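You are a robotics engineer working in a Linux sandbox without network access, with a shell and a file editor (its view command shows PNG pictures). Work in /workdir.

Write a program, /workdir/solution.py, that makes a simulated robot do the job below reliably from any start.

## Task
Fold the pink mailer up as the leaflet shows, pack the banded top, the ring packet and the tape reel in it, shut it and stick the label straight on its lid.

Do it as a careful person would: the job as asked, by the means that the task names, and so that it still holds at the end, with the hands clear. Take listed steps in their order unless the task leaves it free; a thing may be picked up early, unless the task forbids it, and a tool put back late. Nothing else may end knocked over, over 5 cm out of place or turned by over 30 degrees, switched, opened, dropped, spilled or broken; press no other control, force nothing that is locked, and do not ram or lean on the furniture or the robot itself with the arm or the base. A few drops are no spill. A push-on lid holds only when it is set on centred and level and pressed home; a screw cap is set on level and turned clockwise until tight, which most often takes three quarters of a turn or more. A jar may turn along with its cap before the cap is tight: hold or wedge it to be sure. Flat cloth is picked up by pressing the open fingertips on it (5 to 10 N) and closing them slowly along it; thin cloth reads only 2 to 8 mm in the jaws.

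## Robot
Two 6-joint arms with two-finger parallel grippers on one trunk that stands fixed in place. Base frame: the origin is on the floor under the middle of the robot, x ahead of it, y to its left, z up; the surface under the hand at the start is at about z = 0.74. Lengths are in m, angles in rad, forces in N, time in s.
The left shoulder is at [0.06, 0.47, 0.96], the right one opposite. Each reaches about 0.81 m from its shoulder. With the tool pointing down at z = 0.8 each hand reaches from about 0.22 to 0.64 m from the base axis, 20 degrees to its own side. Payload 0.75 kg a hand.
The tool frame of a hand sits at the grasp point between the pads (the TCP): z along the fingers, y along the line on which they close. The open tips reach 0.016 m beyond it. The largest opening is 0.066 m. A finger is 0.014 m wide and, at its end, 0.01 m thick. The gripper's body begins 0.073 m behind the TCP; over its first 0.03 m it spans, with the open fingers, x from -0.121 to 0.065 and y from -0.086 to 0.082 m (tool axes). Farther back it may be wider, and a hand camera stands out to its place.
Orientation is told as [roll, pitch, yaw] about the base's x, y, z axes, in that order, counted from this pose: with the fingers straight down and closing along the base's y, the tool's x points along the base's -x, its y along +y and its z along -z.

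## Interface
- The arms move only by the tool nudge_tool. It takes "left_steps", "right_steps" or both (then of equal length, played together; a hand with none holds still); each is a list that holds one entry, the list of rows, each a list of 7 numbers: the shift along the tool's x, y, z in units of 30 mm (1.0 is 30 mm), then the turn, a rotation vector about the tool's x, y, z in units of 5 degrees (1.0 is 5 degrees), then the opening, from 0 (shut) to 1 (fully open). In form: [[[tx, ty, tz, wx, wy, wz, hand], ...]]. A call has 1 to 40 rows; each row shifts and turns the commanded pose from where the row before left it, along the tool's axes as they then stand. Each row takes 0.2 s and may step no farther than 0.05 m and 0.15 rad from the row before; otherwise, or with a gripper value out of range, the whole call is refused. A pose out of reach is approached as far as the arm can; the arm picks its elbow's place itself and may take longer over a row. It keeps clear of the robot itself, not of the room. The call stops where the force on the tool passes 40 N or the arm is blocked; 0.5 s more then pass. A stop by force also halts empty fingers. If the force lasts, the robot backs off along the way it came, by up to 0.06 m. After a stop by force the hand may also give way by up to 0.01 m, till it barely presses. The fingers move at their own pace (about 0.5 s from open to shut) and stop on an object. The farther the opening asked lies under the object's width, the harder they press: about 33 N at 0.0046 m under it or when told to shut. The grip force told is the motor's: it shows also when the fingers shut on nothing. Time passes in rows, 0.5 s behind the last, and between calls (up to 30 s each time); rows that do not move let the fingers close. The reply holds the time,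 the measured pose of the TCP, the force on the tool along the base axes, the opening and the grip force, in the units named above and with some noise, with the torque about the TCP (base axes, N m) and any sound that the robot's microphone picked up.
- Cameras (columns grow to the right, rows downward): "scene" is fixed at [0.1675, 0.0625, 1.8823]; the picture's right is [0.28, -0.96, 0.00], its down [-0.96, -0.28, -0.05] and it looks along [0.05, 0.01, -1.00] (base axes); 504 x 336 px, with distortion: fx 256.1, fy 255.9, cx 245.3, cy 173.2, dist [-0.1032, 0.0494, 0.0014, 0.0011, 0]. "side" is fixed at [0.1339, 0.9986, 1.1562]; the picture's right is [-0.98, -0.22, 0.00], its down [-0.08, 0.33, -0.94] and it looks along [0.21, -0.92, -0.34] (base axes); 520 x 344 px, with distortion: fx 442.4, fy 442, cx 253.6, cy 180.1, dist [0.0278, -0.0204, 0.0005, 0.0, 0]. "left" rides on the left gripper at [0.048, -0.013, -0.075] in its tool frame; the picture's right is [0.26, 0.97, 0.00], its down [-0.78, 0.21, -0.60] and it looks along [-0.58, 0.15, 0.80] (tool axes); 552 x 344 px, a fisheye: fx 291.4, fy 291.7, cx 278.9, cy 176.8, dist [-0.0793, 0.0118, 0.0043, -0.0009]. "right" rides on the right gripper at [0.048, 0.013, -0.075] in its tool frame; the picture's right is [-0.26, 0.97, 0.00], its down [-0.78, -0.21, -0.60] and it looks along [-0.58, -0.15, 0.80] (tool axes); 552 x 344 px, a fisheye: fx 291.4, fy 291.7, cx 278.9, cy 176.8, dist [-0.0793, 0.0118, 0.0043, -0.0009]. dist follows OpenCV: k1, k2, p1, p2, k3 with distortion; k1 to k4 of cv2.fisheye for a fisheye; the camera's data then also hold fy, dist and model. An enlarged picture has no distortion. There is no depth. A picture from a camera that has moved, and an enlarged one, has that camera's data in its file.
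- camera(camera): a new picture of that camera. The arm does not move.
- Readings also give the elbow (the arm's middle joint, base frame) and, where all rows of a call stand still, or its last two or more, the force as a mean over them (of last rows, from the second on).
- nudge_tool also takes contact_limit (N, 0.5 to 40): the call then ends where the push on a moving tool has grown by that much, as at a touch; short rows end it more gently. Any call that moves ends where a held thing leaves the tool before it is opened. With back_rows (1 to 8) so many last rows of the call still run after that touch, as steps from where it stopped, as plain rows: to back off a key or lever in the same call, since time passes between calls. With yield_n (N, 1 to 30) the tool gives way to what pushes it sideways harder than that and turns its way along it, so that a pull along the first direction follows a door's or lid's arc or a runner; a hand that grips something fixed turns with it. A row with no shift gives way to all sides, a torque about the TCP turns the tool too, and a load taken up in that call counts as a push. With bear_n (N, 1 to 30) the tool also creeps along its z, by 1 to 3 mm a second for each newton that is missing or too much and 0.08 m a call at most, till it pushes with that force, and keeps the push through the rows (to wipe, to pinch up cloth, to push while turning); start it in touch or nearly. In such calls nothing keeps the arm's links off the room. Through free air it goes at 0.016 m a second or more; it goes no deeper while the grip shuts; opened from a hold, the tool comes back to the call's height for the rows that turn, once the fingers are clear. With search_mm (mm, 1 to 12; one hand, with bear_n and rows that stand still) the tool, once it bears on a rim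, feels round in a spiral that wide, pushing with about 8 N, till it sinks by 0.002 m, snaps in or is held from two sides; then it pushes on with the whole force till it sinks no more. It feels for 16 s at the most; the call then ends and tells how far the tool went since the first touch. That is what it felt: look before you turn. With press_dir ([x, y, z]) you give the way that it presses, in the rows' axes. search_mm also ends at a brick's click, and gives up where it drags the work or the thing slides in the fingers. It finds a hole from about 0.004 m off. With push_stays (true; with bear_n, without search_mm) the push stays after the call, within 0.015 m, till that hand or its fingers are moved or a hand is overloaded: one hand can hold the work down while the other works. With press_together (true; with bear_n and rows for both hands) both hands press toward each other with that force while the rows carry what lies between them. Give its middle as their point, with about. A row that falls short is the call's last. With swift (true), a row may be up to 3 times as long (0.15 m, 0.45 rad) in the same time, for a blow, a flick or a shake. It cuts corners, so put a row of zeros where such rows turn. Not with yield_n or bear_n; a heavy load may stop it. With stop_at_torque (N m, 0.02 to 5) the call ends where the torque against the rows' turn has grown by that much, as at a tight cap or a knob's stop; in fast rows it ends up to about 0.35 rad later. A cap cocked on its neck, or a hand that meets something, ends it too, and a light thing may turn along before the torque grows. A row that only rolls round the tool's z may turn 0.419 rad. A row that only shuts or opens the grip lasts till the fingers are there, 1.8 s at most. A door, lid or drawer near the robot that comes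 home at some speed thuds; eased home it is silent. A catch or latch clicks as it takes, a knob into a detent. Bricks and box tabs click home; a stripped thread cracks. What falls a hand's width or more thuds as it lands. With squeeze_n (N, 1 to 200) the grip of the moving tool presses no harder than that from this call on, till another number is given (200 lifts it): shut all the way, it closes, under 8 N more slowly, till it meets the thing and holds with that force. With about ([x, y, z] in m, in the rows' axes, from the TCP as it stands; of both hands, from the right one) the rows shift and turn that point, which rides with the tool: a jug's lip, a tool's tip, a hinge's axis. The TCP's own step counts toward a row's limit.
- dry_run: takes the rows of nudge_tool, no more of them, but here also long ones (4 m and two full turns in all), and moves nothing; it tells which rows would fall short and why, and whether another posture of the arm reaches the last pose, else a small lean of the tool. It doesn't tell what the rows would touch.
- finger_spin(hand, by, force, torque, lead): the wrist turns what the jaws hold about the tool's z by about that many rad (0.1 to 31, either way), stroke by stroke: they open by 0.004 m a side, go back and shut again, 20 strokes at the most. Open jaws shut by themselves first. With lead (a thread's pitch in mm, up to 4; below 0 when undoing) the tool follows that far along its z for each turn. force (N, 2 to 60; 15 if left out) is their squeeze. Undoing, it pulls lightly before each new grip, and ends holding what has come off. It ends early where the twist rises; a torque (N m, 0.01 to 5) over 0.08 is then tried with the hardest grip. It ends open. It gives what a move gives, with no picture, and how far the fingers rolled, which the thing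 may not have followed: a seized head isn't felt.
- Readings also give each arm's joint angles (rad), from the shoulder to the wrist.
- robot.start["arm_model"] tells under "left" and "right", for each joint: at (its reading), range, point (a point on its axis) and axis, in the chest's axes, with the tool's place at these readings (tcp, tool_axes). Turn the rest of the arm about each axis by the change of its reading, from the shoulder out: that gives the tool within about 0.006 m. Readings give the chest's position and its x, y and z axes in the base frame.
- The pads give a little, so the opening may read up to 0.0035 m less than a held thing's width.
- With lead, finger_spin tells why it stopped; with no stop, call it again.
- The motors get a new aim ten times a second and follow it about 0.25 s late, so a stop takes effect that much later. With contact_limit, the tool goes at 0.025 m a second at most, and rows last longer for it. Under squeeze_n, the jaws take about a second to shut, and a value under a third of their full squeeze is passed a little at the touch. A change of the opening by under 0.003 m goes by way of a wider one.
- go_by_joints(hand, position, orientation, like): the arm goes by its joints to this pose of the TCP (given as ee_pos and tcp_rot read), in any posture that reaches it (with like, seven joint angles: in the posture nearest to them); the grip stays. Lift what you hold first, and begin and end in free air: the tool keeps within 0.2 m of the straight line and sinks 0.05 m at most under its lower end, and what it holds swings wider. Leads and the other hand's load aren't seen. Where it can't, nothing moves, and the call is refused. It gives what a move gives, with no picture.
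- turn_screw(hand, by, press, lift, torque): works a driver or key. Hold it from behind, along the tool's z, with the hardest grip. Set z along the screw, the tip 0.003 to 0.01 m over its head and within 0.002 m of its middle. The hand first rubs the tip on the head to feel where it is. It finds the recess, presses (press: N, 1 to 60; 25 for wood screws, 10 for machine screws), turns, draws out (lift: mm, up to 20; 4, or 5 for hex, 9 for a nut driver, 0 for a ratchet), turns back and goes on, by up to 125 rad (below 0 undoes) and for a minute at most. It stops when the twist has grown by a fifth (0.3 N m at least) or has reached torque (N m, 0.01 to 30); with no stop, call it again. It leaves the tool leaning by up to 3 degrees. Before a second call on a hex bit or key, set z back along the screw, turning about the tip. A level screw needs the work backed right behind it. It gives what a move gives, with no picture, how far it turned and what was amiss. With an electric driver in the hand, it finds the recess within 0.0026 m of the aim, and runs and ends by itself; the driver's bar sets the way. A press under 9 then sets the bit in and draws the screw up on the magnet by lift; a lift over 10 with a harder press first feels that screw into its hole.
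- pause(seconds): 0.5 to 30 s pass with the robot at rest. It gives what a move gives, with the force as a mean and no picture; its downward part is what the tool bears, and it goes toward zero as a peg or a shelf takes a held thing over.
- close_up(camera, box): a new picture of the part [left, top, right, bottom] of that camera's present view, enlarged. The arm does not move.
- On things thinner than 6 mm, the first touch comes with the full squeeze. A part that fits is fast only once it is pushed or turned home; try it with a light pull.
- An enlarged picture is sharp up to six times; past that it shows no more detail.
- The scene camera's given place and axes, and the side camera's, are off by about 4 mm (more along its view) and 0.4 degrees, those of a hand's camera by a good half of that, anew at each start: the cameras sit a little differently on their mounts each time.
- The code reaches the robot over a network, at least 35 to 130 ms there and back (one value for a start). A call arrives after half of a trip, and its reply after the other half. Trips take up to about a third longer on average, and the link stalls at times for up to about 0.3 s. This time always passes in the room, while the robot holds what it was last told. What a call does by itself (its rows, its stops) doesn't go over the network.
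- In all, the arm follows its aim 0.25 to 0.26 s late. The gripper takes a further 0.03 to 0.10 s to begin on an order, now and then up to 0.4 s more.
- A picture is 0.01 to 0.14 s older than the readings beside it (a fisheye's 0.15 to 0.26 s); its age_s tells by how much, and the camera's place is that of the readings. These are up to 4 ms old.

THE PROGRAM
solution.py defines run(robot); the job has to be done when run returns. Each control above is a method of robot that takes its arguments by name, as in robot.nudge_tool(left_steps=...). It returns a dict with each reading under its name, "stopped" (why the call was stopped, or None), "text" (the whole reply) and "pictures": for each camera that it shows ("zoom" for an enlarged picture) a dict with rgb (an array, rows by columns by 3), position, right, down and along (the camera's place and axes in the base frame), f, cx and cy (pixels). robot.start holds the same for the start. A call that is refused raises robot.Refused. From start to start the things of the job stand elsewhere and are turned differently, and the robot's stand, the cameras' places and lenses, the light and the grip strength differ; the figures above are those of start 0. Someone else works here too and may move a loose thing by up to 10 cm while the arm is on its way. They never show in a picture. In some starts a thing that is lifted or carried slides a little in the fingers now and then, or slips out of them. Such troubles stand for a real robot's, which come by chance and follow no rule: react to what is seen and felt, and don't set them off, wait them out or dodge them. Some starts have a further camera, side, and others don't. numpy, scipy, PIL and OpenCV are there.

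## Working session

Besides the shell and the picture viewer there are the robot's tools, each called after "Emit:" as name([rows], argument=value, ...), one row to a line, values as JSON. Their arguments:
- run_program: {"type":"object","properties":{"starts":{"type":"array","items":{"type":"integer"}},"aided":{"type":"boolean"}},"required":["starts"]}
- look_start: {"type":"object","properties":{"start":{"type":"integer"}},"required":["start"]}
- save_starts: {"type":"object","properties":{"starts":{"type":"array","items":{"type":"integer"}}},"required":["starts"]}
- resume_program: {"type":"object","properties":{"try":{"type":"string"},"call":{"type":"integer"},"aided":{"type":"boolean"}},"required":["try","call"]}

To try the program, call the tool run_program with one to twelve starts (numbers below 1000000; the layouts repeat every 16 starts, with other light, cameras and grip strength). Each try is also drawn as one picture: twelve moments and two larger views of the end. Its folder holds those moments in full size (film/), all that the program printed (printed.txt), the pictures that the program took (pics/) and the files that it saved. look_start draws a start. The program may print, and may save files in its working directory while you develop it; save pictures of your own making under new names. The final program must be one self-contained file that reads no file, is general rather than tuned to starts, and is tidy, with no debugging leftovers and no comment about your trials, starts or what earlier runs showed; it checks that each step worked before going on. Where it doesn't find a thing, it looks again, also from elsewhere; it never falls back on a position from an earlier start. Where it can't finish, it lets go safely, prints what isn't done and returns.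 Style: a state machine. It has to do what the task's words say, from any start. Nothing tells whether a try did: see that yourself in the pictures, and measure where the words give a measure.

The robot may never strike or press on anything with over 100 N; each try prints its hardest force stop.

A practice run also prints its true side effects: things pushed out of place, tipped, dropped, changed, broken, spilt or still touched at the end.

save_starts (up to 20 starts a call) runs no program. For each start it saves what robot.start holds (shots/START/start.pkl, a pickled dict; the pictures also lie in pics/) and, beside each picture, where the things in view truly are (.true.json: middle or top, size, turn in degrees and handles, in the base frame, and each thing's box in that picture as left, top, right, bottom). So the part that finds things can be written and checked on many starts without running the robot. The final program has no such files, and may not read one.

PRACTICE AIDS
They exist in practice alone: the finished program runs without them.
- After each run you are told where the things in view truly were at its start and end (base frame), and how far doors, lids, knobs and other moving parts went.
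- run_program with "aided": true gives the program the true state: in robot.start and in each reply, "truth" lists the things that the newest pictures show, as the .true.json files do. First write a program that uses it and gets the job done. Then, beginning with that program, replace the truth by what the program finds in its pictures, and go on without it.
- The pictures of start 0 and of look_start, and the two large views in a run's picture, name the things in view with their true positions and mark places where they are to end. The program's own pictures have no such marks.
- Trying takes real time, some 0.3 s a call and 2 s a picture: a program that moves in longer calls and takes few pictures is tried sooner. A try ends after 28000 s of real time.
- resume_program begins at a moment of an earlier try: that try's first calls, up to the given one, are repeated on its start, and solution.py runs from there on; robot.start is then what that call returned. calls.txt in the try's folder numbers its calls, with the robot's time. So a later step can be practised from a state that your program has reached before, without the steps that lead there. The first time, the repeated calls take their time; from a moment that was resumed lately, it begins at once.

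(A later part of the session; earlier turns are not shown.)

```bash
cd /workdir && cat src/c_work.py
```

```text
# ---------------------------------------------------------------- the hands' work

# Where a hand presses the mailer down: fingertips, tool axes, opening, and how far aside it comes in.
HOLDS = {"floor": (vec(0, -15, 6), tool(0, 33), 0, 0), "floor front": (vec(0, -28, 6), tool(0, 33), 0, 0),
         "front": (vec(20, -75, 6), tool(0, 22, -90), 0, 0), "flap": (vec(142, 0, 6), tool(0, 33), 1, 0),
         "side": (vec(75, -14, 80), tool(0, 36), 0.72, 25)}
FLAP_END, FLAP_GRIP = (232.8, -22), (215, -22)
CARRY_HEIGHT = TABLE + 0.145


class Anchor:
    """A hand that presses the mailer down, with its pose and the mailer's place at one moment."""

    def __init__(self, arm, spot, place):
        self.arm, self.hand, self.spot, self.place = arm, arm.hand, spot, place
        self.p, self.R = arm.pose()

    def place_now(self):
        """The card has gone where the hand has."""
        p, R = self.arm.pose()
        yaw = turn_of(R @ self.R.T)[2]
        return Place(*(p + rot_z(yaw) @ (self.place.origin - self.p))[:2], self.place.x[2] + yaw)

    def pose_for(self, goal):
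        return goal.at(self.place.local(self.p)), goal.R @ self.place.R.T @ self.R


class Work:
    """The motions of the job, and what is known of the mailer. Poses in the mailer's frame are written for the right
    hand; the left hand's are their mirror images."""

    def __init__(self, robot):
        self.body = Body(robot)
        self.arms = self.body.arms
        self.place = None
        self.folds = {}
        self.loose = {}
        self.anchor = None
        self.carried = {}

    def way(self, hand, p=None, R=None, force=None, place=None, **rest):
        place = place or self.place
        mirror = np.diag([SIGN[hand], 1.0, 1.0])
        return Way(None if p is None else place.at(mirror @ p),
                   None if R is None else place.R @ mirror @ R @ np.diag([1.0, SIGN[hand], 1.0]),
                   force=None if force is None else place.R @ mirror @ force, **rest)

    def tip(self, hand):
        return self.place.local(self.arms[hand].pose()[0]) * [SIGN[hand], 1, 1]

    def miss(self, hand):
        """How far (mm) the fingertips are from where they were sent."""
        return self.body.error(hand) @ self.place.R / MM * [SIGN[hand], 1, 1]

    def point(self, panel, uv, folds):
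        """Where a point of a panel is with these folds."""
        R, t = panel_frames(folds)[panel]
        return R @ vec(*uv, CARD / 2) + t

    def go(self, hand, *ways, free=False, **options):
        self.body.move({hand: [self.way(hand, **w) for w in ways]}, free, **options)

    def fly(self, hand, p, R, like=PLAIN):
        way = self.way(hand, p, R)
        self.body.jump(hand, way.p, way.R, like)

    def park(self, hand):
        p = vec(0.30, -0.42 * SIGN[hand], 1.03)
        if np.linalg.norm(self.arms[hand].pose()[0] - p) > 0.01:
            self.body.jump(hand, p, DOWN)

    # -- letting go

    def put_back(self, hand):
        if hand in self.carried:
            p, R, width = self.carried.pop(hand)
            if self.arms[hand].width > width:
                here = self.arms[hand].pose()[0]
                self.body.move({hand: [Way(vec(*here[:2], max(here[2], CARRY_HEIGHT))), Way(vec(*p[:2], CARRY_HEIGHT), R),
                                       Way(p + 0.02 * EZ), Way(p + 0.002 * EZ, speed=0.03)]}, holding=True)

    def withdraw(self, hand):
        arm = self.arms[hand]
        p, R = arm.pose()
        if p[2] < TABLE + 0.26:
            grip = max(arm.grip, min(1, arm.width / 0.066 + 0.2))
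            self.body.move({hand: [Way(p, R, grip, 0 * EZ, rows=3), Way(rows=2)]}, squeeze_n=200)
            self.body.move({hand: [Way(p - 0.09 * R[:, 2], speed=0.05)]})
            self.body.move({hand: [Way(p - 0.09 * R[:, 2] + 0.05 * EZ)]})

    def let_go(self):
        """Put back what is carried, open the fingers, draw both hands out and park them; a pressing hand goes last."""
        last, self.anchor = self.anchor and self.anchor.hand, None
        for hand in sorted(HANDS, key=lambda h: h == last):
            for step in (self.put_back, self.withdraw, self.park):
                with suppress(Trouble):
                    step(hand)

    # -- finding and calibrating

    def limber(self):
        """Move both hands up, down, out and in through free air, to learn their joints' friction."""
        for x, y, z in ((0.36, 0.26, 0.93), (0.36, 0.26, 0.96), (0.40, 0.21, 0.96), (0.40, 0.21, 0.92), (0.36, 0.26, 0.94),
                        (0.39, 0.22, 0.92), (0.39, 0.22, 0.96), (0.35, 0.27, 0.96), (0.35, 0.27, 0.92), (0.30, 0.42, 1.03)):
            self.body.move({h: [Way(vec(x, -y * SIGN[h], z), DOWN, 1, speed=0.1)] for h in HANDS}, free=True)

    def overlook(self, hand, x, y):
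        """A picture of the table round a point, taken from above with a hand's camera."""
        R = DOWN @ rot_y(np.radians(20))
        self.body.jump(hand, vec(x - 0.04, y, 1.03), R)
        return self.body.picture(hand)

    def search_blank(self):
        """The flat blank's place, and an enlarged scene picture of it."""
        rough = find_blank(self.body.picture("scene"))
        for hand in HANDS:
            if rough is None:
                rough = find_blank(self.overlook(hand, 0.36, -0.1 * SIGN[hand]))
                self.park(hand)
        require(rough, "the flat mailer was not found")
        above = self.body.from_above(rough.at(blank_outline()[0]))
        place = fit_blank(above, rough)
        require(place, "the flat mailer was not found")
        return place, above

    def blank_views(self, hand):
        """Pictures of the blank from several sides, each with its camera located by it."""
        views, square = [], Place(*self.place.x[:2], 0)
        ways = [self.way(hand, vec(u, v, w), tool(*angles), place=square, speed=0.12) for u, v, w, *angles in (
            (80, -10, 150, -60, 20, 30), (40, 60, 110, -80, 35, 0), (90, 40, 100, 20, 30, 80),
            (110, 0, 140, -30, 10, -30), (70, -20, 90, -70, 30, -70), (30, 30, 130, -30, 35, -20))]
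        self.body.jump(hand, ways[0].p, ways[0].R)
        for way in ways:
            with suppress(Trouble):
                self.body.move({hand: [way, Way(rows=2)]}, free=True)
                view = self.body.picture(hand)
                views.append((view, locate_camera(view, self.place)))
        self.park(hand)
        return [(view, weight) for view, weight in views if weight is not None]

    def look(self, spans=None, least=0.55):
        """Find the mailer from above, with its loose folds and those in `spans`, each within its span of angles."""
        spans = {**self.loose, **(spans or {})}

        def picture(place, margin):
            poses = self.folds, {**self.folds, **{name: low for name, (low, _) in spans.items()}}
            return self.body.from_above(np.concatenate([rim_points(place, f, self.body.scene.t) for f in poses]), margin)

        found = measure_mailer(picture(self.place, 0.05), self.place, self.folds, spans)
        if found[2] < 0.75:
            rough = find_mailer(picture(self.place, 0.16), self.place, self.folds)
            found = max(found, measure_mailer(picture(rough, 0.05), rough, self.folds, spans), key=lambda f: f[2])
        require(found[2] > least, "the mailer does not look as it should")
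        self.believe(*found[:2])

    def believe(self, place, folds):
        self.place, self.folds = place, folds
        if self.anchor:
            self.anchor = Anchor(self.anchor.arm, self.anchor.spot, place)

    def look_aside(self, hand, spans):
        """Measure folds from the side with a hand's camera."""
        self.fly(hand, vec(182, 0, 238), tool(0, 35))
        self.go(hand, dict(grip=1, rows=3))
        place, folds, fit = measure_mailer(self.body.picture(hand), self.place, self.folds, spans)
        require(fit > 0.4, "the mailer does not look as it should from the side")
        self.believe(Place(place.x[0], *self.place.x[1:]), folds)

    # -- holding the mailer down and moving it

    def pin(self, hand, spot):
        """Stand the fingertips on the card and press."""
        p, R, grip, aside = HOLDS[spot]
        self.fly(hand, p + [aside, 0, 90], R)
        self.go(hand, dict(p=p + [aside, 0, 25], R=R, grip=grip), dict(p=p + 10 * EZ), free=True)
        self.body.settle(hand)
        self.go(hand, dict(p=p, speed=0.02), dict(force=-14 * EZ))
        self.anchor = Anchor(self.arms[hand], spot, self.place)
        if abs(self.miss(hand)[2]) > 2:
            self.bear(self.anchor)

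    def bear(self, *anchors):
        """Press with the full force from where the fingertips truly stand."""
        poses = {a.hand: a.arm.pose() for a in anchors}
        self.body.move({h: [Way(p + 3 * MM * EZ, R, force=-14 * EZ), Way(p)] for h, (p, R) in poses.items()})

    def unpin(self):
        anchor, self.anchor = self.anchor, None
        self.place = anchor.place_now()
        self.body.move({anchor.hand: [Way(*anchor.pose_for(self.place), force=0 * EZ)]})
        p, aside = self.tip(anchor.hand), HOLDS[anchor.spot][3]
        self.go(anchor.hand, dict(p=p + [aside / 2, 0, 25], speed=0.04), dict(p=p + [aside, 0, 90]), free=True)

    def hands_off(self):
        if self.anchor:
            self.park(other(self.anchor.hand))
            self.unpin()
        for hand in HANDS:
            self.park(hand)

    def hold(self, hand, spot):
        """Have one hand press the mailer down and the other one out of the way, and look."""
        if self.anchor and (self.anchor.hand, self.anchor.spot) == (hand, spot) and self.arms[hand].load[2] > 12:
            self.park(other(hand))
        else:
            self.hands_off()
            self.look()
            self.pin(hand, spot)
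        expected = self.place
        self.look()
        require(np.linalg.norm(self.place.origin - expected.origin) < 0.02, "the mailer has moved under the hand")

    def drag(self, goal):
        """Bring the mailer to a place with the hand that presses its side flap down; to turn it, with both hands."""
        for _ in range(4):
            off, anchors = np.abs((goal.x - self.place.x) / [0.012, 0.018, 0.07]), [self.anchor]
            if off.max() < 1:
                return
            if off[2] > 1:
                self.pin(other(self.anchor.hand), "flap")
                anchors.append(self.anchor)
            pull, path = 6 * unit(goal.origin - self.place.origin), np.linspace(self.place.x, goal.x, 4)[1:]
            self.body.move({a.hand: [Way(force=pull - 10 * EZ), *(Way(*a.pose_for(Place(*x)), speed=0.05) for x in path)]
                            for a in anchors})
            self.bear(*anchors)
            if len(anchors) > 1:
                self.unpin()
                self.park(anchors[1].hand)
            self.anchor, self.place = anchors[0], anchors[0].place_now()
            self.look()
        raise Trouble("the mailer did not slide along")

    def shove(self, goal):
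        """Drag the flat blank toward a place, with the shut fingers of each hand on a side flap."""
        start = self.place
        end = Place(*goal.x[:2], start.x[2] + np.clip(goal.x[2] - start.x[2], -0.36, 0.36))
        lag = np.clip(end.x - start.x, [-0.009, -0.004, -0.035], [0.009, 0.004, 0.035])
        stance = Place(np.clip(start.x[0], 0.29, 0.35), start.x[1], 0)

        def stand(height, place=start, **rest):
            ways = {h: self.way(h, vec(95, 0, height), tool(0, 15, 90), place=stance, **rest) for h in HANDS}
            return {h: Way(place.at(start.local(w.p)), place.R @ start.R.T @ w.R, 0, w.force, w.speed)
                    for h, w in ways.items()}

        def both(*steps, free=False):
            self.body.move({h: [s[h] for s in steps] for h in HANDS}, free)

        for hand, way in stand(90).items():
            if np.linalg.norm(turn_of(way.R.T @ self.arms[hand].pose()[1])) > 0.5:
                self.body.jump(hand, way.p, way.R)
        both(stand(90, speed=0.15), stand(12), free=True)
        both(stand(4, speed=0.03), stand(4, force=-6 * EZ))
        both(*[stand(4, Place(*x), speed=0.05) for x in np.linspace(start.x, end.x + lag, 4)[1:]])
        both(stand(4, end, force=0 * EZ), stand(40, end))
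        self.place = end

    # -- getting hold of a side flap

    def lift_edge(self, hand, low):
        """Lay the outer finger's pad against the end of a flat side flap, aiming `low` mm under the table's top, bend the
        flap up by friction and ease it back, which leaves its edge off the table. Tells whether the edge came along."""
        def raised(a, aside=(-2, 0, 0), push=10, **rest):
            edge = self.point("right inner", FLAP_END, {"right top": a / 2, "right inner": a / 2}) - (CARD / 2 + low) * EZ
            return dict(p=edge - pad_corner(R, grip, EX) + aside, R=R, grip=grip,
                        force=-push * np.interp(a, [20, 58], [1, 0.5]) * vec(cosd(a), 0, sind(a)), **{"speed": 0.05, **rest})

        arm, R, grip = self.arms[hand], pad_tool(0, 3), 0.85
        self.go(hand, raised(0, (10, 0, 30), 0, speed=0.1), raised(0, (6, 0, 10), 0), free=True)
        self.body.settle(hand)
        unloaded = arm.width
        self.go(hand, raised(0, (6, 0, 0), 0, speed=0.02), raised(0, rows=3), raised(6, rows=12), *map(raised, (12, 22, 33, 45)),
                dict(rows=5))
        caught = arm.width - unloaded > 0.4 * MM
        self.go(hand, *map(raised, (33, 22, 15) if caught else ()), raised(15, (10, 0, 0), 0), free=True)
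        return caught

    def pinch_flap(self, hand):
        """Swing up the end of a side flap and shut the fingers on it. The other hand presses the card down."""
        def raised(a, away=0):
            R = pad_tool(0, np.interp(a, [12, 62], [10, 28]))
            edge = self.point("right inner", FLAP_END, {"right top": a})
            return dict(p=edge - 28 * R[:, 1] * np.sign(R[0, 1]) + 15 * R[:, 2] + away * EX, R=R, grip=0.85, speed=0.06,
                        force=vec(-cosd(a), 0, -sind(a)) * np.interp(a, [30, 55], [4, 0]) * (away == 0))

        self.fly(hand, vec(*FLAP_GRIP, 90), pad_tool(0, 8))
        if self.folds.pop(hand + " top", 0) < 10:
            for low in (1.8, 2.5, 2.5, 4, 4):
                if self.lift_edge(hand, low):
                    break
        self.go(hand, dict(raised(12.5, 12), speed=0.03), free=True)
        self.go(hand, dict(raised(12.5), rows=3), *[raised(a) for a in np.linspace(12.5, 62, 8)[1:]])
        self.go(hand, dict(p=self.point("right inner", FLAP_GRIP, {"right top": 62}), grip=0.12, rows=5), dict(grip=0),
                dict(rows=2))
        self.check_pinch(hand)
        self.folds[hand + " top"] = 15

    def check_pinch(self, hand):
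        require(self.arms[hand].width > 1.2 * MM, "the %s hand does not hold the card" % hand)

    # -- the back and front walls

    def fork(self, a, crease="back"):
        """The right hand's pose with the lid between its open fingers, when the back wall stands at this angle, or
        when the whole blank is raised by this angle about the front crease."""
< truncated lines 307-523 >
..."""
        for yaw, q in self.grasp_turns(name, spot, posture):
            R = rot_z(yaw) @ DOWN @ rot_y(np.radians(20))
            with suppress(Refusal):
                self.body.jump("left", vec(*spot[:2], TABLE + 0.2) - R @ vec(0.048, 0, -0.091), R, q)
                if self.body.has_room("left", Way(vec(spot[0] - 0.008, spot[1], TABLE + 0.003), rot_z(yaw) @ DOWN)):
                    return yaw
        raise Trouble("the %s is out of reach" % name)

    def pick(self, name, spot, posture):
        """Look at a thing from above with the hand's camera, and again just before gripping it, and lift it."""
        def sighting(view):
            return find_good(view, name, spot[:2] - 0.09, spot[:2] + 0.09, TABLE + 0.02, MM)

        body, grip = self.body, min(1, (GOODS[name][1] + 13) / 66)
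        yaw = self.hover(name, spot, posture)
        view = body.picture("left")
        seen = sighting(view)
        require(seen is not None and np.linalg.norm(seen[:2] - spot[:2]) < 0.02, "the %s is not where it was" % name)
        R = rot_z(yaw if name == "tape reel" else yaw + wrap(seen[2] - yaw, np.pi)) @ DOWN
        fingers = [seen[:2] + side * (33 * grip + 4) * MM * R[:2, 1] for side in (1, -1)]
        p = vec(*seen[:2], TABLE + 0.003 + BOARD * any(on_board(view, finger) for finger in fingers))
        body.move({"left": [Way(p + 0.07 * EZ, R, grip), Way(p + 0.028 * EZ, speed=0.05)]}, free=True)
        body.settle("left")
        body.move({"left": [Way(rows=2)]})
        again = sighting(body.picture("left"))
        require(again is None or np.linalg.norm(again[:2] - seen[:2]) < 0.015, "the %s has been moved" % name)
        body.move({"left": [Way(p, speed=0.04)]})
        require(body.error("left")[2] < 0.008, "the fingers did not get round the %s" % name)
        body.move({"left": [Way(grip=0, rows=4), Way(rows=2)]}, squeeze_n=200)
        self.check_held(name)
        self.carried["left"] = p, R, 0.005
        body.move({"left": [Way(vec(*p[:2], CARRY_HEIGHT))]}, holding=True)
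        self.check_held(name)

    def check_held(self, name):
        require(abs(self.arms["left"].width / MM - GOODS[name][1]) < 8, "the %s is not in the hand" % name)

    def move_aside(self, name, spots, plan, least_y):
        spot = spots.pop(name)
        goal = free_spot(plan, name, spot, spots, least_y)
        self.pick(name, spot, PLAIN)
        self.body.move({"left": [Way(goal + 0.1 * EZ), Way(goal + 0.02 * EZ), Way(goal + 0.002 * EZ, speed=0.03)]}, holding=True)
        del self.carried["left"]
        self.body.move({"left": [Way(grip=1, rows=3), Way(rows=2), Way(goal + 0.12 * EZ)]}, free=True)

    def lay_in(self, name, spot):
        """Pick one of the goods up and lay it in the mailer, on top of those before it."""
        p, R, near = {"banded top": (vec(0, 9, 42), pad_tool(-90, 20, 0, 90), PLAIN),
                      "ring packet": (vec(0, 6, 25), pad_tool(0, 0, -12, 90), CAMERA_AHEAD),
                      "tape reel": (vec(0, 6, 41), pad_tool(0, 0, -12, 90), CAMERA_AHEAD)}[name]
        arm, over = self.arms["left"], p - (125 - p[2]) * R[:, 2]
        beside = self.way("left", vec(200, -40, 145), R, speed=0.1)
        posture = arm.reach(beside.p, beside.R, near)
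        self.pick(name, spot, posture)
        half_way = Way((arm.pose(arm.aim)[0] + beside.p) / 2, arm.pose((arm.aim + posture) / 2)[1], speed=0.1)
        self.body.move({"left": [half_way, beside, self.way("left", over)]}, holding=True)
        self.body.settle("left")
        self.go("left", dict(p=p, speed=0.05), holding=True)
        self.check_held(name)
        short = self.miss("left")[2]
        require(short < 20, "the %s did not go into the mailer" % name)
        del self.carried["left"]
        self.go("left", dict(p=p - max(0, 1.3 * short - 4) * R[:, 2]), dict(grip=(arm.width + 0.009) / 0.066, rows=3), dict(rows=2),
                dict(p=over, speed=0.06), free=True)
        middle, top = self.place.origin[:2], TABLE + 0.02 + 0.016 * list(GOODS).index(name)
        inside = find_good(self.body.picture("left"), name, middle - (0.06, 0.1), middle + (0.06, 0.1), top, MM)
        self.body.move({"left": [beside]}, free=True)
        require(inside is not None, "the %s does not show in the mailer" % name)

    # -- shutting the lid

    def beside(self, panel, u, v, d, rise, folds, **rest):
        """The hand coming from the side, `rise` degrees off level, closing across a panel, `d` mm before its point (u, v)."""
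        R, t = panel_frames({**self.folds, **folds})[panel]
        return dict(p=R @ vec(u, v, CARD / 2 + d) + t, R=R @ turn(-np.pi / 2 * EX) @ tool(0, 90 - rise), **rest)

    def roll_tuck(self, hand):
        """Take the tuck flap from the side and roll it over."""
        def at(lid, tuck, u=55, **rest):
            return self.beside("tuck", u, 255, 0, 4, {"lid": lid, "tuck": tuck}, speed=0.06, **rest)

        lid, tuck = self.folds.get("lid", 0), self.folds.get("tuck", 0)
        self.fly(hand, at(lid, tuck, 170)["p"] + 20 * EZ, at(lid, tuck)["R"], SIDE_ON)
        self.go(hand, at(lid, tuck, 150, grip=0.6), at(lid, tuck, 90), free=True)
        self.body.settle(hand)
        self.go(hand, at(lid, tuck), dict(grip=0.12, rows=3), dict(grip=0), dict(rows=2), squeeze_n=12)
        self.check_pinch(hand)
        self.go(hand, *[at(lid + (24 - lid) * t ** 0.7, tuck + (102 - tuck) * t) for t in np.linspace(0, 1, 9)[1:]])
        self.go(hand, at(16, 78), at(8, 54), dict(grip=0.5, rows=3), at(8, 54, 175), free=True, squeeze_n=200)
        self.folds.update(lid=8, tuck=54)

    def pinch_wing(self, hand):
        """Sweep a wing in with the front finger till the rear one is behind the lid, and pinch it flat."""
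        def at(u, s, d, grip=0.55, speed=0.05, **rest):
            return self.beside("lid", u, 122.2 + s, d, 30, {}, grip=grip, speed=speed, **rest)

        self.fly(hand, at(190, 90, -38)["p"], at(190, 90, -38)["R"], SIDE_ON)
        self.go(hand, at(190, 90, -38), at(116, 52, -38), free=True)
        self.body.settle(hand)
        self.go(hand, at(116, 52, -28), at(110, 53, -7), at(97, 55, 7), at(79, 57, 12), at(60, 56, 10), at(54, 56, 8, 0.35),
                at(54, 56, 3, 0.13, rows=4), dict(rows=18), squeeze_n=200)
        self.go(hand, at(56, 56, 10), at(115, 62, 10), at(190, 100, 10, speed=0.1), free=True)
        self.folds[hand + " wing"] = 88

    def astride(self, lid, tuck=None, lean=30, wedge=False):
        """The hand over the ridge between lid and tuck flap, with its front fingertip on the flap. As a wedge it has its
        rear one on the lid too; with no angle for the flap, only that."""
        R = pad_tool(-90, lean, 25, 90)
        frames = panel_frames({"back": 90, "lid": lid, "tuck": tuck or 0})
        front = -R[:, 1] * np.sign(R[1, 1])

        # Each condition is a linear equation in the hand's place and its opening.
        def touch(panel, finger):
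            axes, shift = frames[panel]
            ends = [finger * y * front + x * R[:, 0] for x in (-7, 7) for y in (0, 10)]
            return [*axes[:, 2], finger * 33 * front @ axes[:, 2]], axes[:, 2] @ shift - max(ends @ axes[:, 2])

        def along(panel, finger, v):
            axes, shift = frames[panel]
            return [*axes[:, 1], finger * 33 * front @ axes[:, 1]], v + axes[:, 1] @ shift

        wide = (0, 0, 0, 1), 1
        if tuck is None:
            conditions, force = [touch("lid", -1), along("lid", -1, 178), wide], -8 * EZ
        else:
            conditions = [touch("tuck", 1), along("tuck", 1, 263), touch("lid", -1) if wedge else wide]
            force = frames["tuck"][0] @ vec(0, lid / 40, np.interp(tuck, [60, 115], [0, 5]))
        *p, grip = np.linalg.solve(*zip(((1, 0, 0, 0), -45), *conditions))
        return dict(p=vec(*p), R=R, grip=grip, force=force, speed=0.04)

    def tuck_in(self, hand):
        """Steer the tuck flap in behind the front wall with one fingertip, which draws the lid along, while the other hand
        backs the box. Then press the lid down with the other fingertip."""
        stop, R = other(hand), tool(25, 60)
        behind = against(R, {"back": 88}, ["back"], (55, 79))
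        self.fly(stop, behind + [100, 10, 70], R)
        self.go(stop, dict(p=behind + [50, 12, 15], R=R, grip=0), dict(p=behind + [0, 8, 0]), free=True)
        self.body.settle(stop)
        self.go(stop, dict(p=behind, speed=0.02))
        lid, tuck = self.folds["lid"] + self.folds["back"] - 90, self.folds["tuck"]
        first = dict(self.astride(lid, tuck), force=0 * EZ)
        first["p"][1] += 73 * cosd(self.folds["back"])
        self.fly(hand, first["p"] + [30, 0, 45], first["R"])
        self.go(hand, dict(first, p=first["p"] + 12 * EZ), free=True)
        self.body.settle(hand)
        rolled = vec(np.clip(lid + 16, 16, 36), 106)
        self.go(hand, first, *[self.astride(*angles) for angles in np.linspace((lid, tuck), rolled, 5)[1:]])
        self.go(hand, *[self.astride(*angles) for angles in ((rolled[0] + 8, 115), (42, 118))])
        self.go(hand, *[self.astride(*angles) for angles in ((49, 118), (56, 116))])
        self.go(hand, self.astride(57, 115, wedge=True), dict(rows=2))
        self.go(hand, *[self.astride(a, lean=lean) for a, lean in ((63, 12), (72, -5), (82, -20), (94, -20))], dict(rows=10))
        self.go(hand, dict(force=0 * EZ), dict(p=self.tip(hand) + [20, 0, 60]), dict(p=vec(120, -36, 170), speed=0.12), free=True)
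        self.go(stop, dict(p=behind + [10, 7, 0]), dict(p=behind + [100, 10, 70]), free=True)
        self.folds.update(lid=95, tuck=82)

    def press_lid(self, hand):
        """Press the lid home near its front edge."""
        def at(lid):
            return dict(p=against(R, {"back": 83, "lid": lid}, ["lid"], (0, 198)), R=R, grip=0, speed=0.04)

        R, lid = tool(-30, 15), min(self.folds["lid"], 90)
        self.fly(hand, at(lid)["p"] + [20, 0, 70], R)
        self.go(hand, dict(at(lid), p=at(lid)["p"] + 12 * EZ), free=True)
        self.body.settle(hand)
        self.go(hand, *[at(a) for a in np.linspace(lid, 97, 5)], dict(force=-6 * EZ), dict(rows=15))
        self.go(hand, dict(force=0 * EZ), dict(p=at(97)["p"] + [20, 0, 70], speed=0.06), free=True)
        self.folds.update(lid=97, tuck=82)

    # -- the label

    def search_label(self):
        """Look for the label on its feeder, first with the right arm out of the way, then with that hand's camera."""
        self.body.jump("right", vec(0.16, -0.62, 1.05), rot_z(-0.9) @ DOWN)
        for low, high in (((0.19, -0.62), (0.52, -0.15)), ((0.17, -0.8), (0.66, 0.1))):
            label = find_label(self.body.from_above(corners(low, high, FEEDER_TOP), 0), low, high)
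            if label:
                return label
        for y in (-0.5, -0.3):
            label = find_label(self.overlook("right", 0.35, y), (0.19, y - 0.16), (0.55, y + 0.16))
            if label:
                return label
        raise Trouble("the label was not found")

    def peel(self, label):
        """Look at the label with the hand's camera, pinch the corner that overhangs the feeder, and lift it off."""
        over = self.way("right", vec(20, -45, 160), tool(0, 20, 90), place=label)
        self.body.jump("right", over.p, over.R)
        self.go("right", dict(grip=1, rows=3))
        seen = find_label(self.body.picture("right"), label.x[:2] - 0.09, label.x[:2] + 0.09, MM,
                          np.degrees(label.x[2]) + vec(-6, 0, 6))
        require(seen, "the label is not where it was")
        p, slants = vec(*LABEL_PINCH, 75), (tool(0, 60, 90), tool(0, 56, 99), tool(6, 54, 100), tool(10, 48, 100))
        entry = self.way("right", p + [52, -8, 50], slants[1], place=seen)
        self.body.jump("right", entry.p, entry.R, SIDE_ON)
        R = next((R for R in slants if self.body.has_room(
            "right", *[self.way("right", p + aside, R, place=seen) for aside in ((35, -10, 4), (17, -7, 2), (0, -4, 0))])), None)
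        require(R is not None, "the label is out of reach")
        self.go("right", dict(p=p + [35, -7, 4], R=R, grip=0.3, place=seen), free=True)
        self.body.settle("right")
        self.go("right", dict(p=p, speed=0.03, place=seen), dict(grip=0, rows=3), dict(rows=3),
                dict(p=p + [0, -2, 45], speed=0.03, place=seen), dict(p=p + [0, 0, 85], place=seen), squeeze_n=200)
        self.carried["right"] = seen.at(p + 20 * EZ), seen.R @ R, -1

    def label_goal(self):
        return self.point("lid", (20, 169.7), self.folds) + CARD / 2 * EZ

    def see_label(self, centre, slope):
        """How far a label over the lid is from a point, and its turn."""
        view = self.body.from_above(self.place.at(centre + corners((-60, -60), (60, 60), 0)))
        found = fit_label(view, self.place, centre, slope)
        require(found is not None, "the label does not show over the lid")
        return found

    def lay_label(self):
        """Line the held label up over the lid by eye, tack it with the other hand, and let go."""
        goal = vec(*self.label_goal()[:2], 76)
        R, p = tool(0, 75, 90), goal + [LABEL_PINCH[0] - 4, LABEL_PINCH[1], 14]
        self.go("right", dict(p=p + [120, 0, 65], R=R, speed=0.1), dict(p=p + 16 * EZ), free=True)
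        for _ in range(4):
            self.body.settle("right", within=MM)
            miss = self.see_label(goal + [1, 0, self.tip("right")[2] - 84], vec(0.38, -0.06)) + [0, 0, LABEL_DROOP]
            back = rot_z(-miss[2])
            p, R = goal + back @ (vec(*self.tip("right")[:2], p[2]) - goal - [miss[0], miss[1], 0]), back @ R
            if np.abs(miss / [3, 1.2, 0.015]).max() < 1:
                break
            self.go("right", dict(p=p + 16 * EZ, R=R, speed=0.03), free=True)
        self.go("right", dict(p=p, R=R, speed=0.02))
        del self.carried["right"]
        tack = goal * [-1, 1, 1] + [19, 0, 4]
        self.fly("left", tack + [60, 0, 80], tool(0, 30))
        self.go("left", dict(p=tack + 12 * EZ, R=tool(0, 30), grip=0.7), free=True)
        self.body.settle("left")
        self.go("left", dict(p=tack, speed=0.02), dict(force=-6 * EZ), dict(rows=3))
        self.go("right", dict(p=p + 4 * EZ, grip=0.15, rows=3), dict(rows=2), dict(p=p + [30, 0, 4], speed=0.02),
                dict(p=p + [90, 0, 40]), free=True)
        self.go("left", dict(force=0 * EZ), dict(p=tack + [10, 0, 50]), free=True)

    def dab(self, middle):
        """Press the label down all over with the shut fingertips."""
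        R, ways = tool(0, 5), []
        for k, u in enumerate((22, 7, -7, -22)):
            for v in vec(-32, -11, 11, 32) * (-1) ** k:
                p = middle * [-1, 1, 1] + [u, v, 0]
                ways += [dict(p=p + 9 * EZ, R=R, grip=0), dict(p=p, speed=0.04), dict(force=-6 * EZ), dict(rows=2),
                         dict(p=p + 9 * EZ, force=0 * EZ)]
        self.fly("left", ways[0]["p"] + 60 * EZ, R)
        self.go("left", *ways, dict(p=ways[-1]["p"] + 60 * EZ), free=True)
```

```bash
cd /workdir && sed -n 300,530p src/c_work.py
```

```text
        require(self.arms[hand].width > 1.2 * MM, "the %s hand does not hold the card" % hand)

    # -- the back and front walls

    def fork(self, a, crease="back"):
        """The right hand's pose with the lid between its open fingers, when the back wall stands at this angle, or
        when the whole blank is raised by this angle about the front crease."""
        R, grip = tool(0, 60, np.interp(a, [10, 146], [80, -35])), np.interp(a, [100, 101], [1, 0.5])
        p = against(R, {"back": a}, ["lid"], (60, np.interp(a, [30, 100], [171, 151])), -1, grip)
        if crease == "front":
            p = p + 98 * vec(0, cosd(a) - 1, sind(a))
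        return dict(p=np.maximum(p, [-np.inf, -np.inf, 41]), R=R, grip=grip)

    def enter_fork(self, a):
        entry = self.fork(a)
        self.fly("right", vec(200, 100, 200), entry["R"], SIDE_ON + [0, 0, 0, 0, 0, 0.7])
        self.go("right", dict(entry, p=entry["p"] + [95, 0, 30]), dict(entry, p=entry["p"] + [90, 0, 0]),
                dict(entry, speed=0.05), free=True)
        require(np.linalg.norm(self.miss("right")) < 10, "no finger got under the lid")

    def swing_fork(self, start, end, crease="back"):
        angles = np.linspace(start, end, int(abs(end - start) / 9) + 2)[1:]
        self.go("right", *[self.fork(a, crease) for a in angles], free=True)

    def leave_fork(self, a):
        leave = self.fork(a)
        self.go("right", dict(p=leave["p"] - 110 * leave["R"][:, 2]), free=True)

    def tip_blank(self):
        """Tip the blank about its front edge by the pinched left flap, and hand it over to a finger under the lid."""
        p, R = self.tip("left"), pad_tool(0, 28)
        pitch, pivot = turn(np.radians(10) * EX), vec(0, -121, 0)
        tipped = dict(p=pitch @ (p - pivot) + pivot + 2 * EZ, R=pitch @ R, speed=0.04)
        self.go("left", tipped)
        self.place = Place(max(self.place.x[0], 0.33), *self.place.x[1:])
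        self.go("left", tipped)
        self.check_pinch("left")
        self.enter_fork(0)
        self.go("left", dict(p=p + 15 * EZ, R=R, speed=0.04), dict(grip=0.6), dict(p=p + 15 * EZ - 70 * R[:, 2]))

    def break_creases(self):
        """With a finger under the lid, bend the creases of both long walls, so that these stay off the table."""
        self.pin("left", "front")
        self.swing_fork(6, 58, "front")
        self.swing_fork(58, 10, "front")
        self.unpin()
        self.folds["front"] = 15
        self.pin("left", "floor front")
        self.swing_fork(15, 78)
        self.swing_fork(78, 20)
        self.leave_fork(20)
        self.folds["back"] = 30

    def overfold_back(self, angle):
        rest = self.folds["back"]
        self.enter_fork(rest - 10)
        self.swing_fork(rest - 10, angle)
        self.body.call("pause", seconds=20)
        self.swing_fork(angle, 68)
        self.leave_fork(68)
        self.folds["back"] = 80

    def overfold_front(self, angle):
        def push(a, grip=0.5):
            R = pad_tool(-90, np.interp(a, [50, 110], [10, 32]), 8, 90)
            if a < 65:
                p = self.point("front", (30, -121.3), {"front": a}) - pad_corner(R, grip, -EY)
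                p = p + R[:, 2] * np.interp(a, [12, 22], [10, 16])
            else:
                p = against(R, {"front": a}, ["front"], (25, -104), 1, grip)
            along = vec(0, cosd(a), -sind(a))
            return dict(p=p, R=R, grip=grip, speed=0.06, force=along * np.interp(a, [25, 55], [4, 0]))

        rest = np.clip(self.folds["front"], 12, 64)
        entry, leave = dict(push(rest, 1), force=0 * EZ), push(68)
        self.fly("right", entry["p"] + [0, -8, 80], entry["R"])
        self.go("right", dict(entry, p=entry["p"] + [0, -8, 30]), dict(entry, p=entry["p"] + [0, -8, 0]), free=True)
        self.go("right", dict(push(rest, 1), rows=3), *[push(a, np.interp(a, [45, 70], [1, 0.6])) for a in np.linspace(rest, 70, 7)[1:]])
        self.go("right", *[push(a) for a in np.linspace(70, angle, 9)[1:]], free=True)
        self.body.call("pause", seconds=20)
        self.go("right", *[push(a) for a in np.linspace(angle, 68, 7)[1:]], dict(p=leave["p"] - 50 * leave["R"][:, 2]),
                dict(p=vec(190, -100, 150)), free=True)
        self.folds["front"] = 78

    def erect(self, hand, wall):
        """Push a long wall in from outside until it is upright."""
        R, panel, uv = (tool(-10, 30), "front", (35, -110)) if wall == "front" else (tool(20, 60), "right wing", (86, 138))
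        away = EY if wall == "back" else -EY

        def touch(a):
            return against(R, {wall: a}, [panel], uv)

        before, after = touch(self.folds[wall]) + 12 * away, touch(86) + 14 * away
        aside = vec(20, 0, 50) if wall == "front" else vec(85, 10, 20)
        self.fly(hand, before + aside + [40, 0, 60], R)
        self.go(hand, dict(p=before + aside, R=R, grip=0), dict(p=before), free=True)
        self.go(hand, dict(p=touch(95), speed=0.04), dict(rows=3))
        self.go(hand, dict(p=after, speed=0.04), dict(p=after + aside), dict(p=after + aside + [40, 0, 60], speed=0.12), free=True)
        self.folds[wall] = 86

    # -- the ears and the side walls

    def push_ear(self, hand, wall, angle=116):
        """Push an ear in with the shut fingers, low down, so that its wall stays as it stands."""
        ear = "right %s ear" % wall

        def push(a, force=0):
            R, folds = tool(np.interp(a, [0, 80], [10, -20]) if wall == "back" else -20, 50, 10), {**self.folds, ear: a}
            return dict(p=against(R, folds, [ear], (113, 62 if wall == "back" else -62)), R=R, grip=0, speed=0.06,
                        force=force * panel_frames(folds)[ear][0][:, 2])

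        entry = push(0)
        aside = entry["p"] + [0, 12 if wall == "back" else -12, 0]
        if self.tip(hand)[2] > 150:
            self.fly(hand, aside + [60, 0, 70], entry["R"])
        self.go(hand, dict(entry, p=aside + [35, 0, 35], speed=0.1), dict(entry, p=aside), free=True)
        self.go(hand, *[push(a, np.interp(a, [0, 40], [0, 5])) for a in np.linspace(0, angle, 9)], dict(rows=5))
        self.go(hand, push(60), dict(p=push(60)["p"] + [45, 0, 25]), free=True)
        self.folds["%s %s ear" % (hand, wall)] = 60

    def spread_ears(self, hand):
        """Push in between two folded ears and spread the fingers, so that the ears stay in by themselves."""
        self.go(hand, dict(p=vec(150, -10, 70), R=tool(-12, 52), grip=0.62), dict(p=vec(122, 0, 22)), free=True)
        self.go(hand, dict(p=vec(52, 0, 18), force=-4 * EX, speed=0.05))
        entered = np.linalg.norm(self.miss(hand)) < 15
        if entered:
            self.go(hand, dict(grip=0.84, rows=4))
            self.body.call("pause", seconds=12)
            self.folds.update({hand + " front ear": 88, hand + " back ear": 88})
        self.go(hand, dict(grip=0.55, force=0 * EZ), dict(p=vec(115, 0, 24), speed=0.05), dict(p=vec(170, -20, 100)), free=True)
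        require(entered, "the %s ears are not folded in" % hand)

    def stand_flap(self, hand):
        """Stand the pinched side flap upright, which leaves it standing half way."""
        def held(outer, top):
            folds = {"right outer": outer, "right top": top / 2, "right inner": top / 2}
            return dict(p=self.point("right inner", FLAP_GRIP, folds), R=pad_tool(0, 90 - outer - top), speed=0.06)

        self.go(hand, *[held(*x) for x in np.linspace((10, 52), (88, 4), 8)[1:]], dict(rows=5))
        self.go(hand, *[held(*x) for x in np.linspace((88, 4), (48, 22), 4)[1:]], dict(grip=0.5))
        self.go(hand, dict(p=self.tip(hand) + [25, 0, 45]), free=True)
        self.folds.update({hand + " outer": 45, hand + " top": 8, hand + " inner": 8})

    def die(self, u, w, lean, grip, spin=0, **rest):
        """The hand over a side wall, with the end of its outer pad at u and w; `spin` turns it about the inner pad."""
        R = pad_tool(0, lean, -4, 90)
        inner = vec(u, -16, w) - 66 * grip * R[:, 1] * np.sign(R[0, 1])
        R = R @ rot_z(np.radians(spin))
        return dict(p=inner + 33 * grip * R[:, 1] * np.sign(R[0, 1]), R=R, grip=grip, **{"speed": 0.05, **rest})

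    def fly_die(self, hand, *pose):
        way = self.die(*pose)
        self.fly(hand, way["p"], way["R"], CAMERA_AHEAD)

    def roll_flap(self, hand):
        """Push a side flap up and roll its inner wall over with one finger, while the other backs its outer wall,
        then press the two together and slide the tab into its slot."""
        die, clicks = self.die, self.body.clicks
        if self.folds[hand + " top"] < 30:
            self.fly_die(hand, 280, 190, 33, 1, 55)
            self.go(hand, die(265, 120, 33, 1, 55, speed=0.1), die(255, 56, 33, 1, 55, speed=0.1), free=True)
            sweep = die(135, 54, 33, 1, 28), die(92, 42, 25, 0.9, 10)
        else:
            # A flap that was rolled before hangs over the ears, so its outer wall has to come up first.
            self.fly_die(hand, 170, 150, 36, 1, 40)
            self.go(hand, die(162, 54, 36, 1, 36), free=True)
            sweep = die(87, 54, 36, 1, 29), die(86, 42, 25, 0.9, 10)
        self.folds.update({hand + " top": 42, hand + " inner": 64})
        self.go(hand, *sweep, die(85, 36, 0, 0.7), die(85, 20, 0, 0.58), free=True)
        for again in (False, True, True):
            if again:
                self.go(hand, die(96, 100, 0, 0.5), die(96, 45, 0, 0.5), die(87, 24, 0, 0.45), free=True)
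            self.go(hand, die(85, 22, 0, 0.35, rows=3), die(84.5, 25, 0, 0.14, rows=3), dict(grip=0), dict(rows=2), squeeze_n=200)
            self.go(hand, dict(rows=3), die(82, min(20, self.tip(hand)[2] - 3), 0, 0, force=-(15 + 4 * again) * EZ, rows=6),
                    dict(rows=3), squeeze_n=6)
            self.go(hand, dict(force=0 * EZ), die(85, 22, 0, 0.35), squeeze_n=200)
            self.go(hand, dict(grip=0.5), die(96, 100, 0, 0.5, speed=0.08), free=True)
            if self.body.clicks == clicks:
                self.go(hand, die(75, 92, 0, 0), die(75, 77, 0, 0, speed=0.03), dict(force=-21 * EZ), dict(rows=10))
                self.go(hand, dict(force=0 * EZ), die(75, 100, 0, 0), die(96, 130, 0, 0.5), free=True)
            if self.body.clicks > clicks:
                return

    def carry(self, hand, goal):
        """Take the mailer by a rolled side wall and slide it to a place."""
        self.fly_die(hand, 96, 170, 0, 0.5)
        self.go(hand, self.die(96, 100, 0, 0.5, speed=0.1), self.die(96, 45, 0, 0.5), free=True)
        self.go(hand, dict(grip=0), dict(rows=2))
        path = [Place(*x) for x in np.linspace(self.place.x, goal.x, 5)[1:]]
        self.place = goal
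        self.go(hand, *[self.die(80, 46, 0, 0, place=place) for place in path], dict(grip=0.5), dict(rows=2),
                self.die(96, 100, 0, 0.5), free=True)

    # -- the goods

    def table_views(self):
        """Pictures of the table, first its left side, with the left arm out of the way; each with its corners."""
        self.body.jump("left", vec(0.16, 0.62, 1.05), rot_z(0.9) @ DOWN)
        for low, high in (((0.19, 0.14), (0.62, 0.72)), ((0.19, -0.35), (0.62, 0.3))):
            yield self.body.from_above(corners(low, high, TABLE), 0), low, high
        for y in (0.55, 0.35, 0.15, -0.05):
            yield self.overlook("left", 0.38, y), (0.19, y - 0.16), (0.62, y + 0.16)

    def search_good(self, name):
        for view, low, high in self.table_views():
            spot = find_good(view, name, low, high, TABLE + 0.014)
            if spot is not None:
                return spot
        raise Trouble("the %s was not found" % name)

    def grasp_turns(self, name, spot, posture):
        """The turns and postures of the left hand over a thing: first those clear of the room and near to a posture."""
        arm, p = self.arms["left"], vec(*spot[:2], TABLE + 0.004)
        room = np.r_[BASE_EDGE, rim_points(self.place, self.folds, self.body.scene.t)]
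        options = []
        for yaw in spot[2] + np.radians(np.arange(0, 360, 15 if name == "tape reel" else 180)):
            R = rot_z(yaw) @ DOWN
            q = arm.solve(p, R, posture)
            if q is not None and abs(q[5]) < 2.85:
                options.append((abs(q[5] - posture[5]) + max(0, 45 - body_clearance(p, R, room)) / 6, yaw, q))
        return [option[1:] for option in sorted(options, key=lambda option: option[0])]

    def hover(self, name, spot, posture):
        """Bring the left hand's camera straight over a thing, and give the hand's turn."""
        for yaw, q in self.grasp_turns(name, spot, posture):
            R = rot_z(yaw) @ DOWN @ rot_y(np.radians(20))
            with suppress(Refusal):
                self.body.jump("left", vec(*spot[:2], TABLE + 0.2) - R @ vec(0.048, 0, -0.091), R, q)
                if self.body.has_room("left", Way(vec(spot[0] - 0.008, spot[1], TABLE + 0.003), rot_z(yaw) @ DOWN)):
                    return yaw
        raise Trouble("the %s is out of reach" % name)
```

```bash
cd /workdir && sed -n 1,260p src/a_base.py
```

```text
"""Fold a roll-end mailer, pack three goods in it, shut it and label it."""
import re
from collections import Counter
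from contextlib import suppress
from copy import copy

import cv2
import numpy as np
from scipy.ndimage import map_coordinates
from scipy.optimize import least_squares
from scipy.spatial.transform import Rotation

MM = 0.001
TABLE = 0.74
HANDS = ("left", "right")
SIGN = {"left": -1, "right": 1}
EX, EY, EZ = np.eye(3)
DOWN = np.diag([-1.0, 1.0, -1.0])


class Trouble(Exception):
    """A step that could not be done."""


class Refusal(Trouble):
    """A move that the robot refused or cannot make."""


def require(condition, complaint):
    if not condition:
        raise Trouble(complaint)


def other(hand):
    return "left" if hand == "right" else "right"


def vec(*x):
    return np.array(x, float)


def unit(v):
    v = np.asarray(v, float)
    return v / (np.linalg.norm(v, axis=-1, keepdims=True) + 1e-12)


def turn(v):
    return Rotation.from_rotvec(v).as_matrix()


def turn_of(R):
    return Rotation.from_matrix(R).as_rotvec()


def rot_y(a):
    c, s = np.cos(a), np.sin(a)
    return np.array([[c, 0, s], [0, 1, 0], [-s, 0, c]])


def rot_z(a):
    c, s = np.cos(a), np.sin(a)
    return np.array([[c, -s, 0], [s, c, 0], [0, 0, 1]])


def wrap(a, period=2 * np.pi):
    return (a + period / 2) % period - period / 2


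def ramp(x, zero, one):
    return np.clip((x - zero) / (one - zero), 0, 1)


def corners(low, high, z):
    return np.array([(x, y, z) for x in (low[0], high[0]) for y in (low[1], high[1])], float)


def cuboid(low, high):
    return np.r_[corners(low, high, low[2]), corners(low, high, high[2])]


def sind(a):
    return np.sin(np.radians(a))


def cosd(a):
    return np.cos(np.radians(a))


# ---------------------------------------------------------------- arms

class Arm:
    """Kinematics of one arm, with its joints' offsets, sag and friction. Poses are those of the fingertips."""

    UPPER = vec(0.05955, 0, 0.3)
    FOREARM, TO_TCP, TO_TIP = 0.3, 0.1997, 0.2157
    LOW = vec(-3.05, -1.81, 0.04, -3.05, -1.83, -3.05)
    HIGH = vec(3.05, 1.22, 3.10, 3.05, 2.19, 3.05)
    STIFFNESS = vec(80, 265, 340, 30, 90, 30)
    PLAY = vec(2.5, 0, 0, 3, 3.5, 3.3) * 1e-3
    # The gripper's rail, camera and bracket, then its fingers and the wrist, as boxes in the tool's axes (mm).
    PARTS = np.array([((-30, -86, -117), (30, 86, -89)), ((35, -30, -115), (66, 30, -88)),
                      ((-121, -25, -160), (-35, 25, -113)), ((-20, -55, -90), (20, 55, -10)),
                      ((-45, -45, -260), (45, 45, -113))])

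    def __init__(self, hand, start):
        self.hand, self.side = hand, SIGN[hand]
        self.shoulder = np.array(start["chest position"]) + vec(0.06, -0.47 * self.side, 0)
        self.mirror = vec(self.side, 1, 1, self.side, 1, self.side)
        self.offset = np.zeros(6)
        self.mount = np.zeros(6)
        self.lag = np.array([[0, 3.7, 3.3, 12, 7, 0], [0, 0.7, -0.2, 12, 7, 0]]) * 1e-3
        self.lag_samples = np.ones((2, 6))
        self.bias = np.zeros(6)
        self.lean = np.zeros(6)
        self.travel = np.zeros(6)
        self.force = np.zeros(3)
        self.grip = 1.0
        self.read(start)
        self.aim = self.q.copy()
        self.command = self.q.copy()

    def read(self, reply):
        self.reading = np.delete(reply[self.hand + "_joint angles"], 2)
        self.width = reply[self.hand + "_width"]
        self.load = np.array(reply[self.hand + "_force"])

    @property
    def q(self):
        return self.reading + self.offset

    def chain(self, q, length=TO_TIP):
        q = q * self.mirror
        R0 = rot_z(q[0])
        R1 = R0 @ rot_y(q[1])
        elbow = self.shoulder + R1 @ self.UPPER
        R2 = R1 @ rot_y(q[2])
        wrist = elbow + R2[:, 2] * self.FOREARM
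        R3 = R2 @ rot_z(q[3])
        R = R3 @ rot_y(q[4]) @ rot_z(q[5])
        points = np.array([self.shoulder, self.shoulder, elbow, wrist, wrist, wrist])
        axes = np.array([EZ, R0[:, 1], R0[:, 1], R2[:, 2], R3[:, 1], R[:, 2]]) * self.mirror[:, None]
        return wrist + R[:, 2] * length, R, points, axes

    def pose(self, q=None):
        return self.chain(self.q if q is None else q)[:2]

    def solve(self, p, R, near):
        """Joint angles for a pose, in the posture nearest to `near`; None if there are none."""
        w = p - R[:, 2] * self.TO_TIP - self.shoulder
        upper, d = np.linalg.norm(self.UPPER), np.linalg.norm(w)
        if not 0.1 < d < upper + self.FOREARM - 1e-4:
            return None
        crook = np.arctan2(self.UPPER[0], self.UPPER[2])
        bend = np.arccos((d * d - upper ** 2 - self.FOREARM ** 2) / (2 * upper * self.FOREARM))
        lift = np.arctan2(self.FOREARM * np.sin(bend), upper + self.FOREARM * np.cos(bend))
        q0, q1, q2 = np.arctan2(w[1], w[0]), np.arctan2(np.hypot(w[0], w[1]), w[2]) - lift - crook, bend + crook
        W = (rot_z(q0) @ rot_y(q1 + q2)).T @ R
        q3, q4, q5 = np.arctan2(W[1, 2], W[0, 2]), np.arccos(np.clip(W[2, 2], -1, 1)), np.arctan2(W[2, 1], -W[2, 0])
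        both = [vec(q0, q1, q2, q3, q4, q5) * self.mirror,
                vec(q0, q1, q2, wrap(q3 + np.pi), -q4, wrap(q5 + np.pi)) * self.mirror]
        q = min(both, key=lambda x: np.abs(x - near).sum())
        return q if (q > self.LOW).all() and (q < self.HIGH).all() else None

    def reach(self, p, R, near):
        q = self.solve(p, R, near)
        if q is None:
            raise Refusal("the %s hand cannot reach a pose it needs" % self.hand)
        return q

    def hulls(self):
        """Sets of points, each of which encloses a part of the arm."""
        p, R, joints, _ = self.chain(self.q)
        thick = cuboid([-0.04] * 3, [0.04] * 3)
        return [p + cuboid(*part) * MM @ R.T for part in self.PARTS] + [np.r_[joints[2] + thick, joints[3] + thick]]

    def weight(self, q):
        """The torques that gravity puts on the joints."""
        p, R, points, axes = self.chain(q)
        masses = ((0.8, (points[1] + points[2]) / 2, 1), (0.7, (points[2] + 2 * points[3]) / 3, 2),
                  (0.3, points[3], 3), (0.9, p - 0.126 * R[:, 2] - 0.01 * R[:, 0], 5))
        torque = np.zeros(6)
        for mass, centre, last in masses:
            torque[:last + 1] += (np.cross(centre - points, -9.81 * mass * EZ) * axes).sum(1)[:last + 1]
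        return torque

    def trail(self, q, lean):
        """How far the joints rest from their command, having last moved in the directions `lean`."""
        return self.weight(q) * (self.lag[0] * (1 - lean) + self.lag[1] * (1 + lean)) / 2 - self.PLAY * lean

    def learn(self):
        """Refine the shoulder's and the elbow's friction from a move that has just ended in free air."""
        for j in (1, 2):
            if abs(self.travel[j]) > 0.015:
                k = int(self.travel[j] > 0)
                self.lag_samples[k, j] += 1
                seen = (self.reading[j] - self.command[j]) / self.weight(self.q)[j]
                self.lag[k, j] += (seen - self.lag[k, j]) / min(self.lag_samples[k, j], 8)

    def halted(self):
        """After a stop the arm is left where it stands, pushing on nothing."""
        self.command, self.aim = self.reading - self.trail(self.q, 0), self.q
        self.force, self.lean, self.bias = np.zeros(3), np.zeros(6), np.zeros(6)

    def row_to(self, q, grip, force):
        """The row that brings the joints to q and pushes with `force`, with sag and friction allowed for."""
        step = q - self.aim
        self.lean = np.clip(self.lean + step / 0.002, -1, 1)
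        self.travel = np.where(self.travel * step < 0, 0, self.travel) + step
        p, _, points, axes = self.chain(q)
        push = (np.cross(p - points, force) * axes).sum(1) / self.STIFFNESS
        command = q - self.offset - self.trail(q, self.lean) - self.bias + push
        p0, R0 = self.chain(self.command, self.TO_TCP)[:2]
        p1, R1 = self.chain(command, self.TO_TCP)[:2]
        self.aim, self.command, self.grip, self.force = q, command, grip, force
        return [*(R0.T @ (p1 - p0) / 0.03), *(np.degrees(turn_of(R0.T @ R1)) / 5), float(grip)]


# ---------------------------------------------------------------- pictures

class View:
    """A picture with the place of its camera."""

    def __init__(self, picture):
        self.data = {k: v for k, v in picture.items() if k != "rgb"}
        self.rgb = picture["rgb"]
        u, _, vt = np.linalg.svd(np.array([picture["right"], picture["down"], picture["along"]]).T)
        self.R, self.t = u @ vt, np.array(picture["position"])
        self.told = self.R, self.t
        smooth = cv2.GaussianBlur(self.rgb.astype(np.float32), (0, 0), 0.7)
        self.light = smooth.mean(2)
        self.pink = (smooth[..., 0] - smooth[..., 1]) / (self.light + 20)
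        self.dark = 0.47 * np.percentile(self.light, 88)
        bright = self.light > self.dark
        excess = self.pink - np.percentile(self.pink[self.light > 1.6 * self.dark], 20)
        pink = excess > np.interp(self.light / self.dark, [0.9, 1.2, 1.7], [0.25, 0.16, 0.085])
        self.evidence = np.where(pink, 1.0, -1.0 * bright).astype(np.float32)
        self.blocked = np.zeros_like(self.evidence)

    def project(self, P, R=None, t=None):
        X = (np.asarray(P) - (self.t if t is None else t)) @ (self.R if R is None else R)
        d, k = self.data, self.data.get("dist")
        if d.get("model") == "fisheye":
            r = np.hypot(X[..., 0], X[..., 1]) + 1e-12
            a = np.minimum(np.arctan2(r, X[..., 2]), 1.4)
            s = a * (1 + k[0] * a ** 2 + k[1] * a ** 4 + k[2] * a ** 6 + k[3] * a ** 8) / r
            x, y = X[..., 0] * s, X[..., 1] * s
        else:
            z = np.maximum(X[..., 2], 1e-3)
            x, y = X[..., 0] / z, X[..., 1] / z
            if d.get("model") == "radial":
                r2 = x * x + y * y
                s = 1 + k[0] * r2 + k[1] * r2 ** 2 + k[4] * r2 ** 3
                x, y = (x * s + 2 * k[2] * x * y + k[3] * (r2 + 2 * x * x),
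                        y * s + k[2] * (r2 + 2 * y * y) + 2 * k[3] * x * y)
        return np.stack([d["f"] * x + d["cx"], d.get("fy", d["f"]) * y + d["cy"]], -1)

    def hide(self, hulls):
        """Disregard what is not pink within the outlines of these sets of points."""
        mask = np.zeros(self.light.shape, np.uint8)
        for points in hulls:
```

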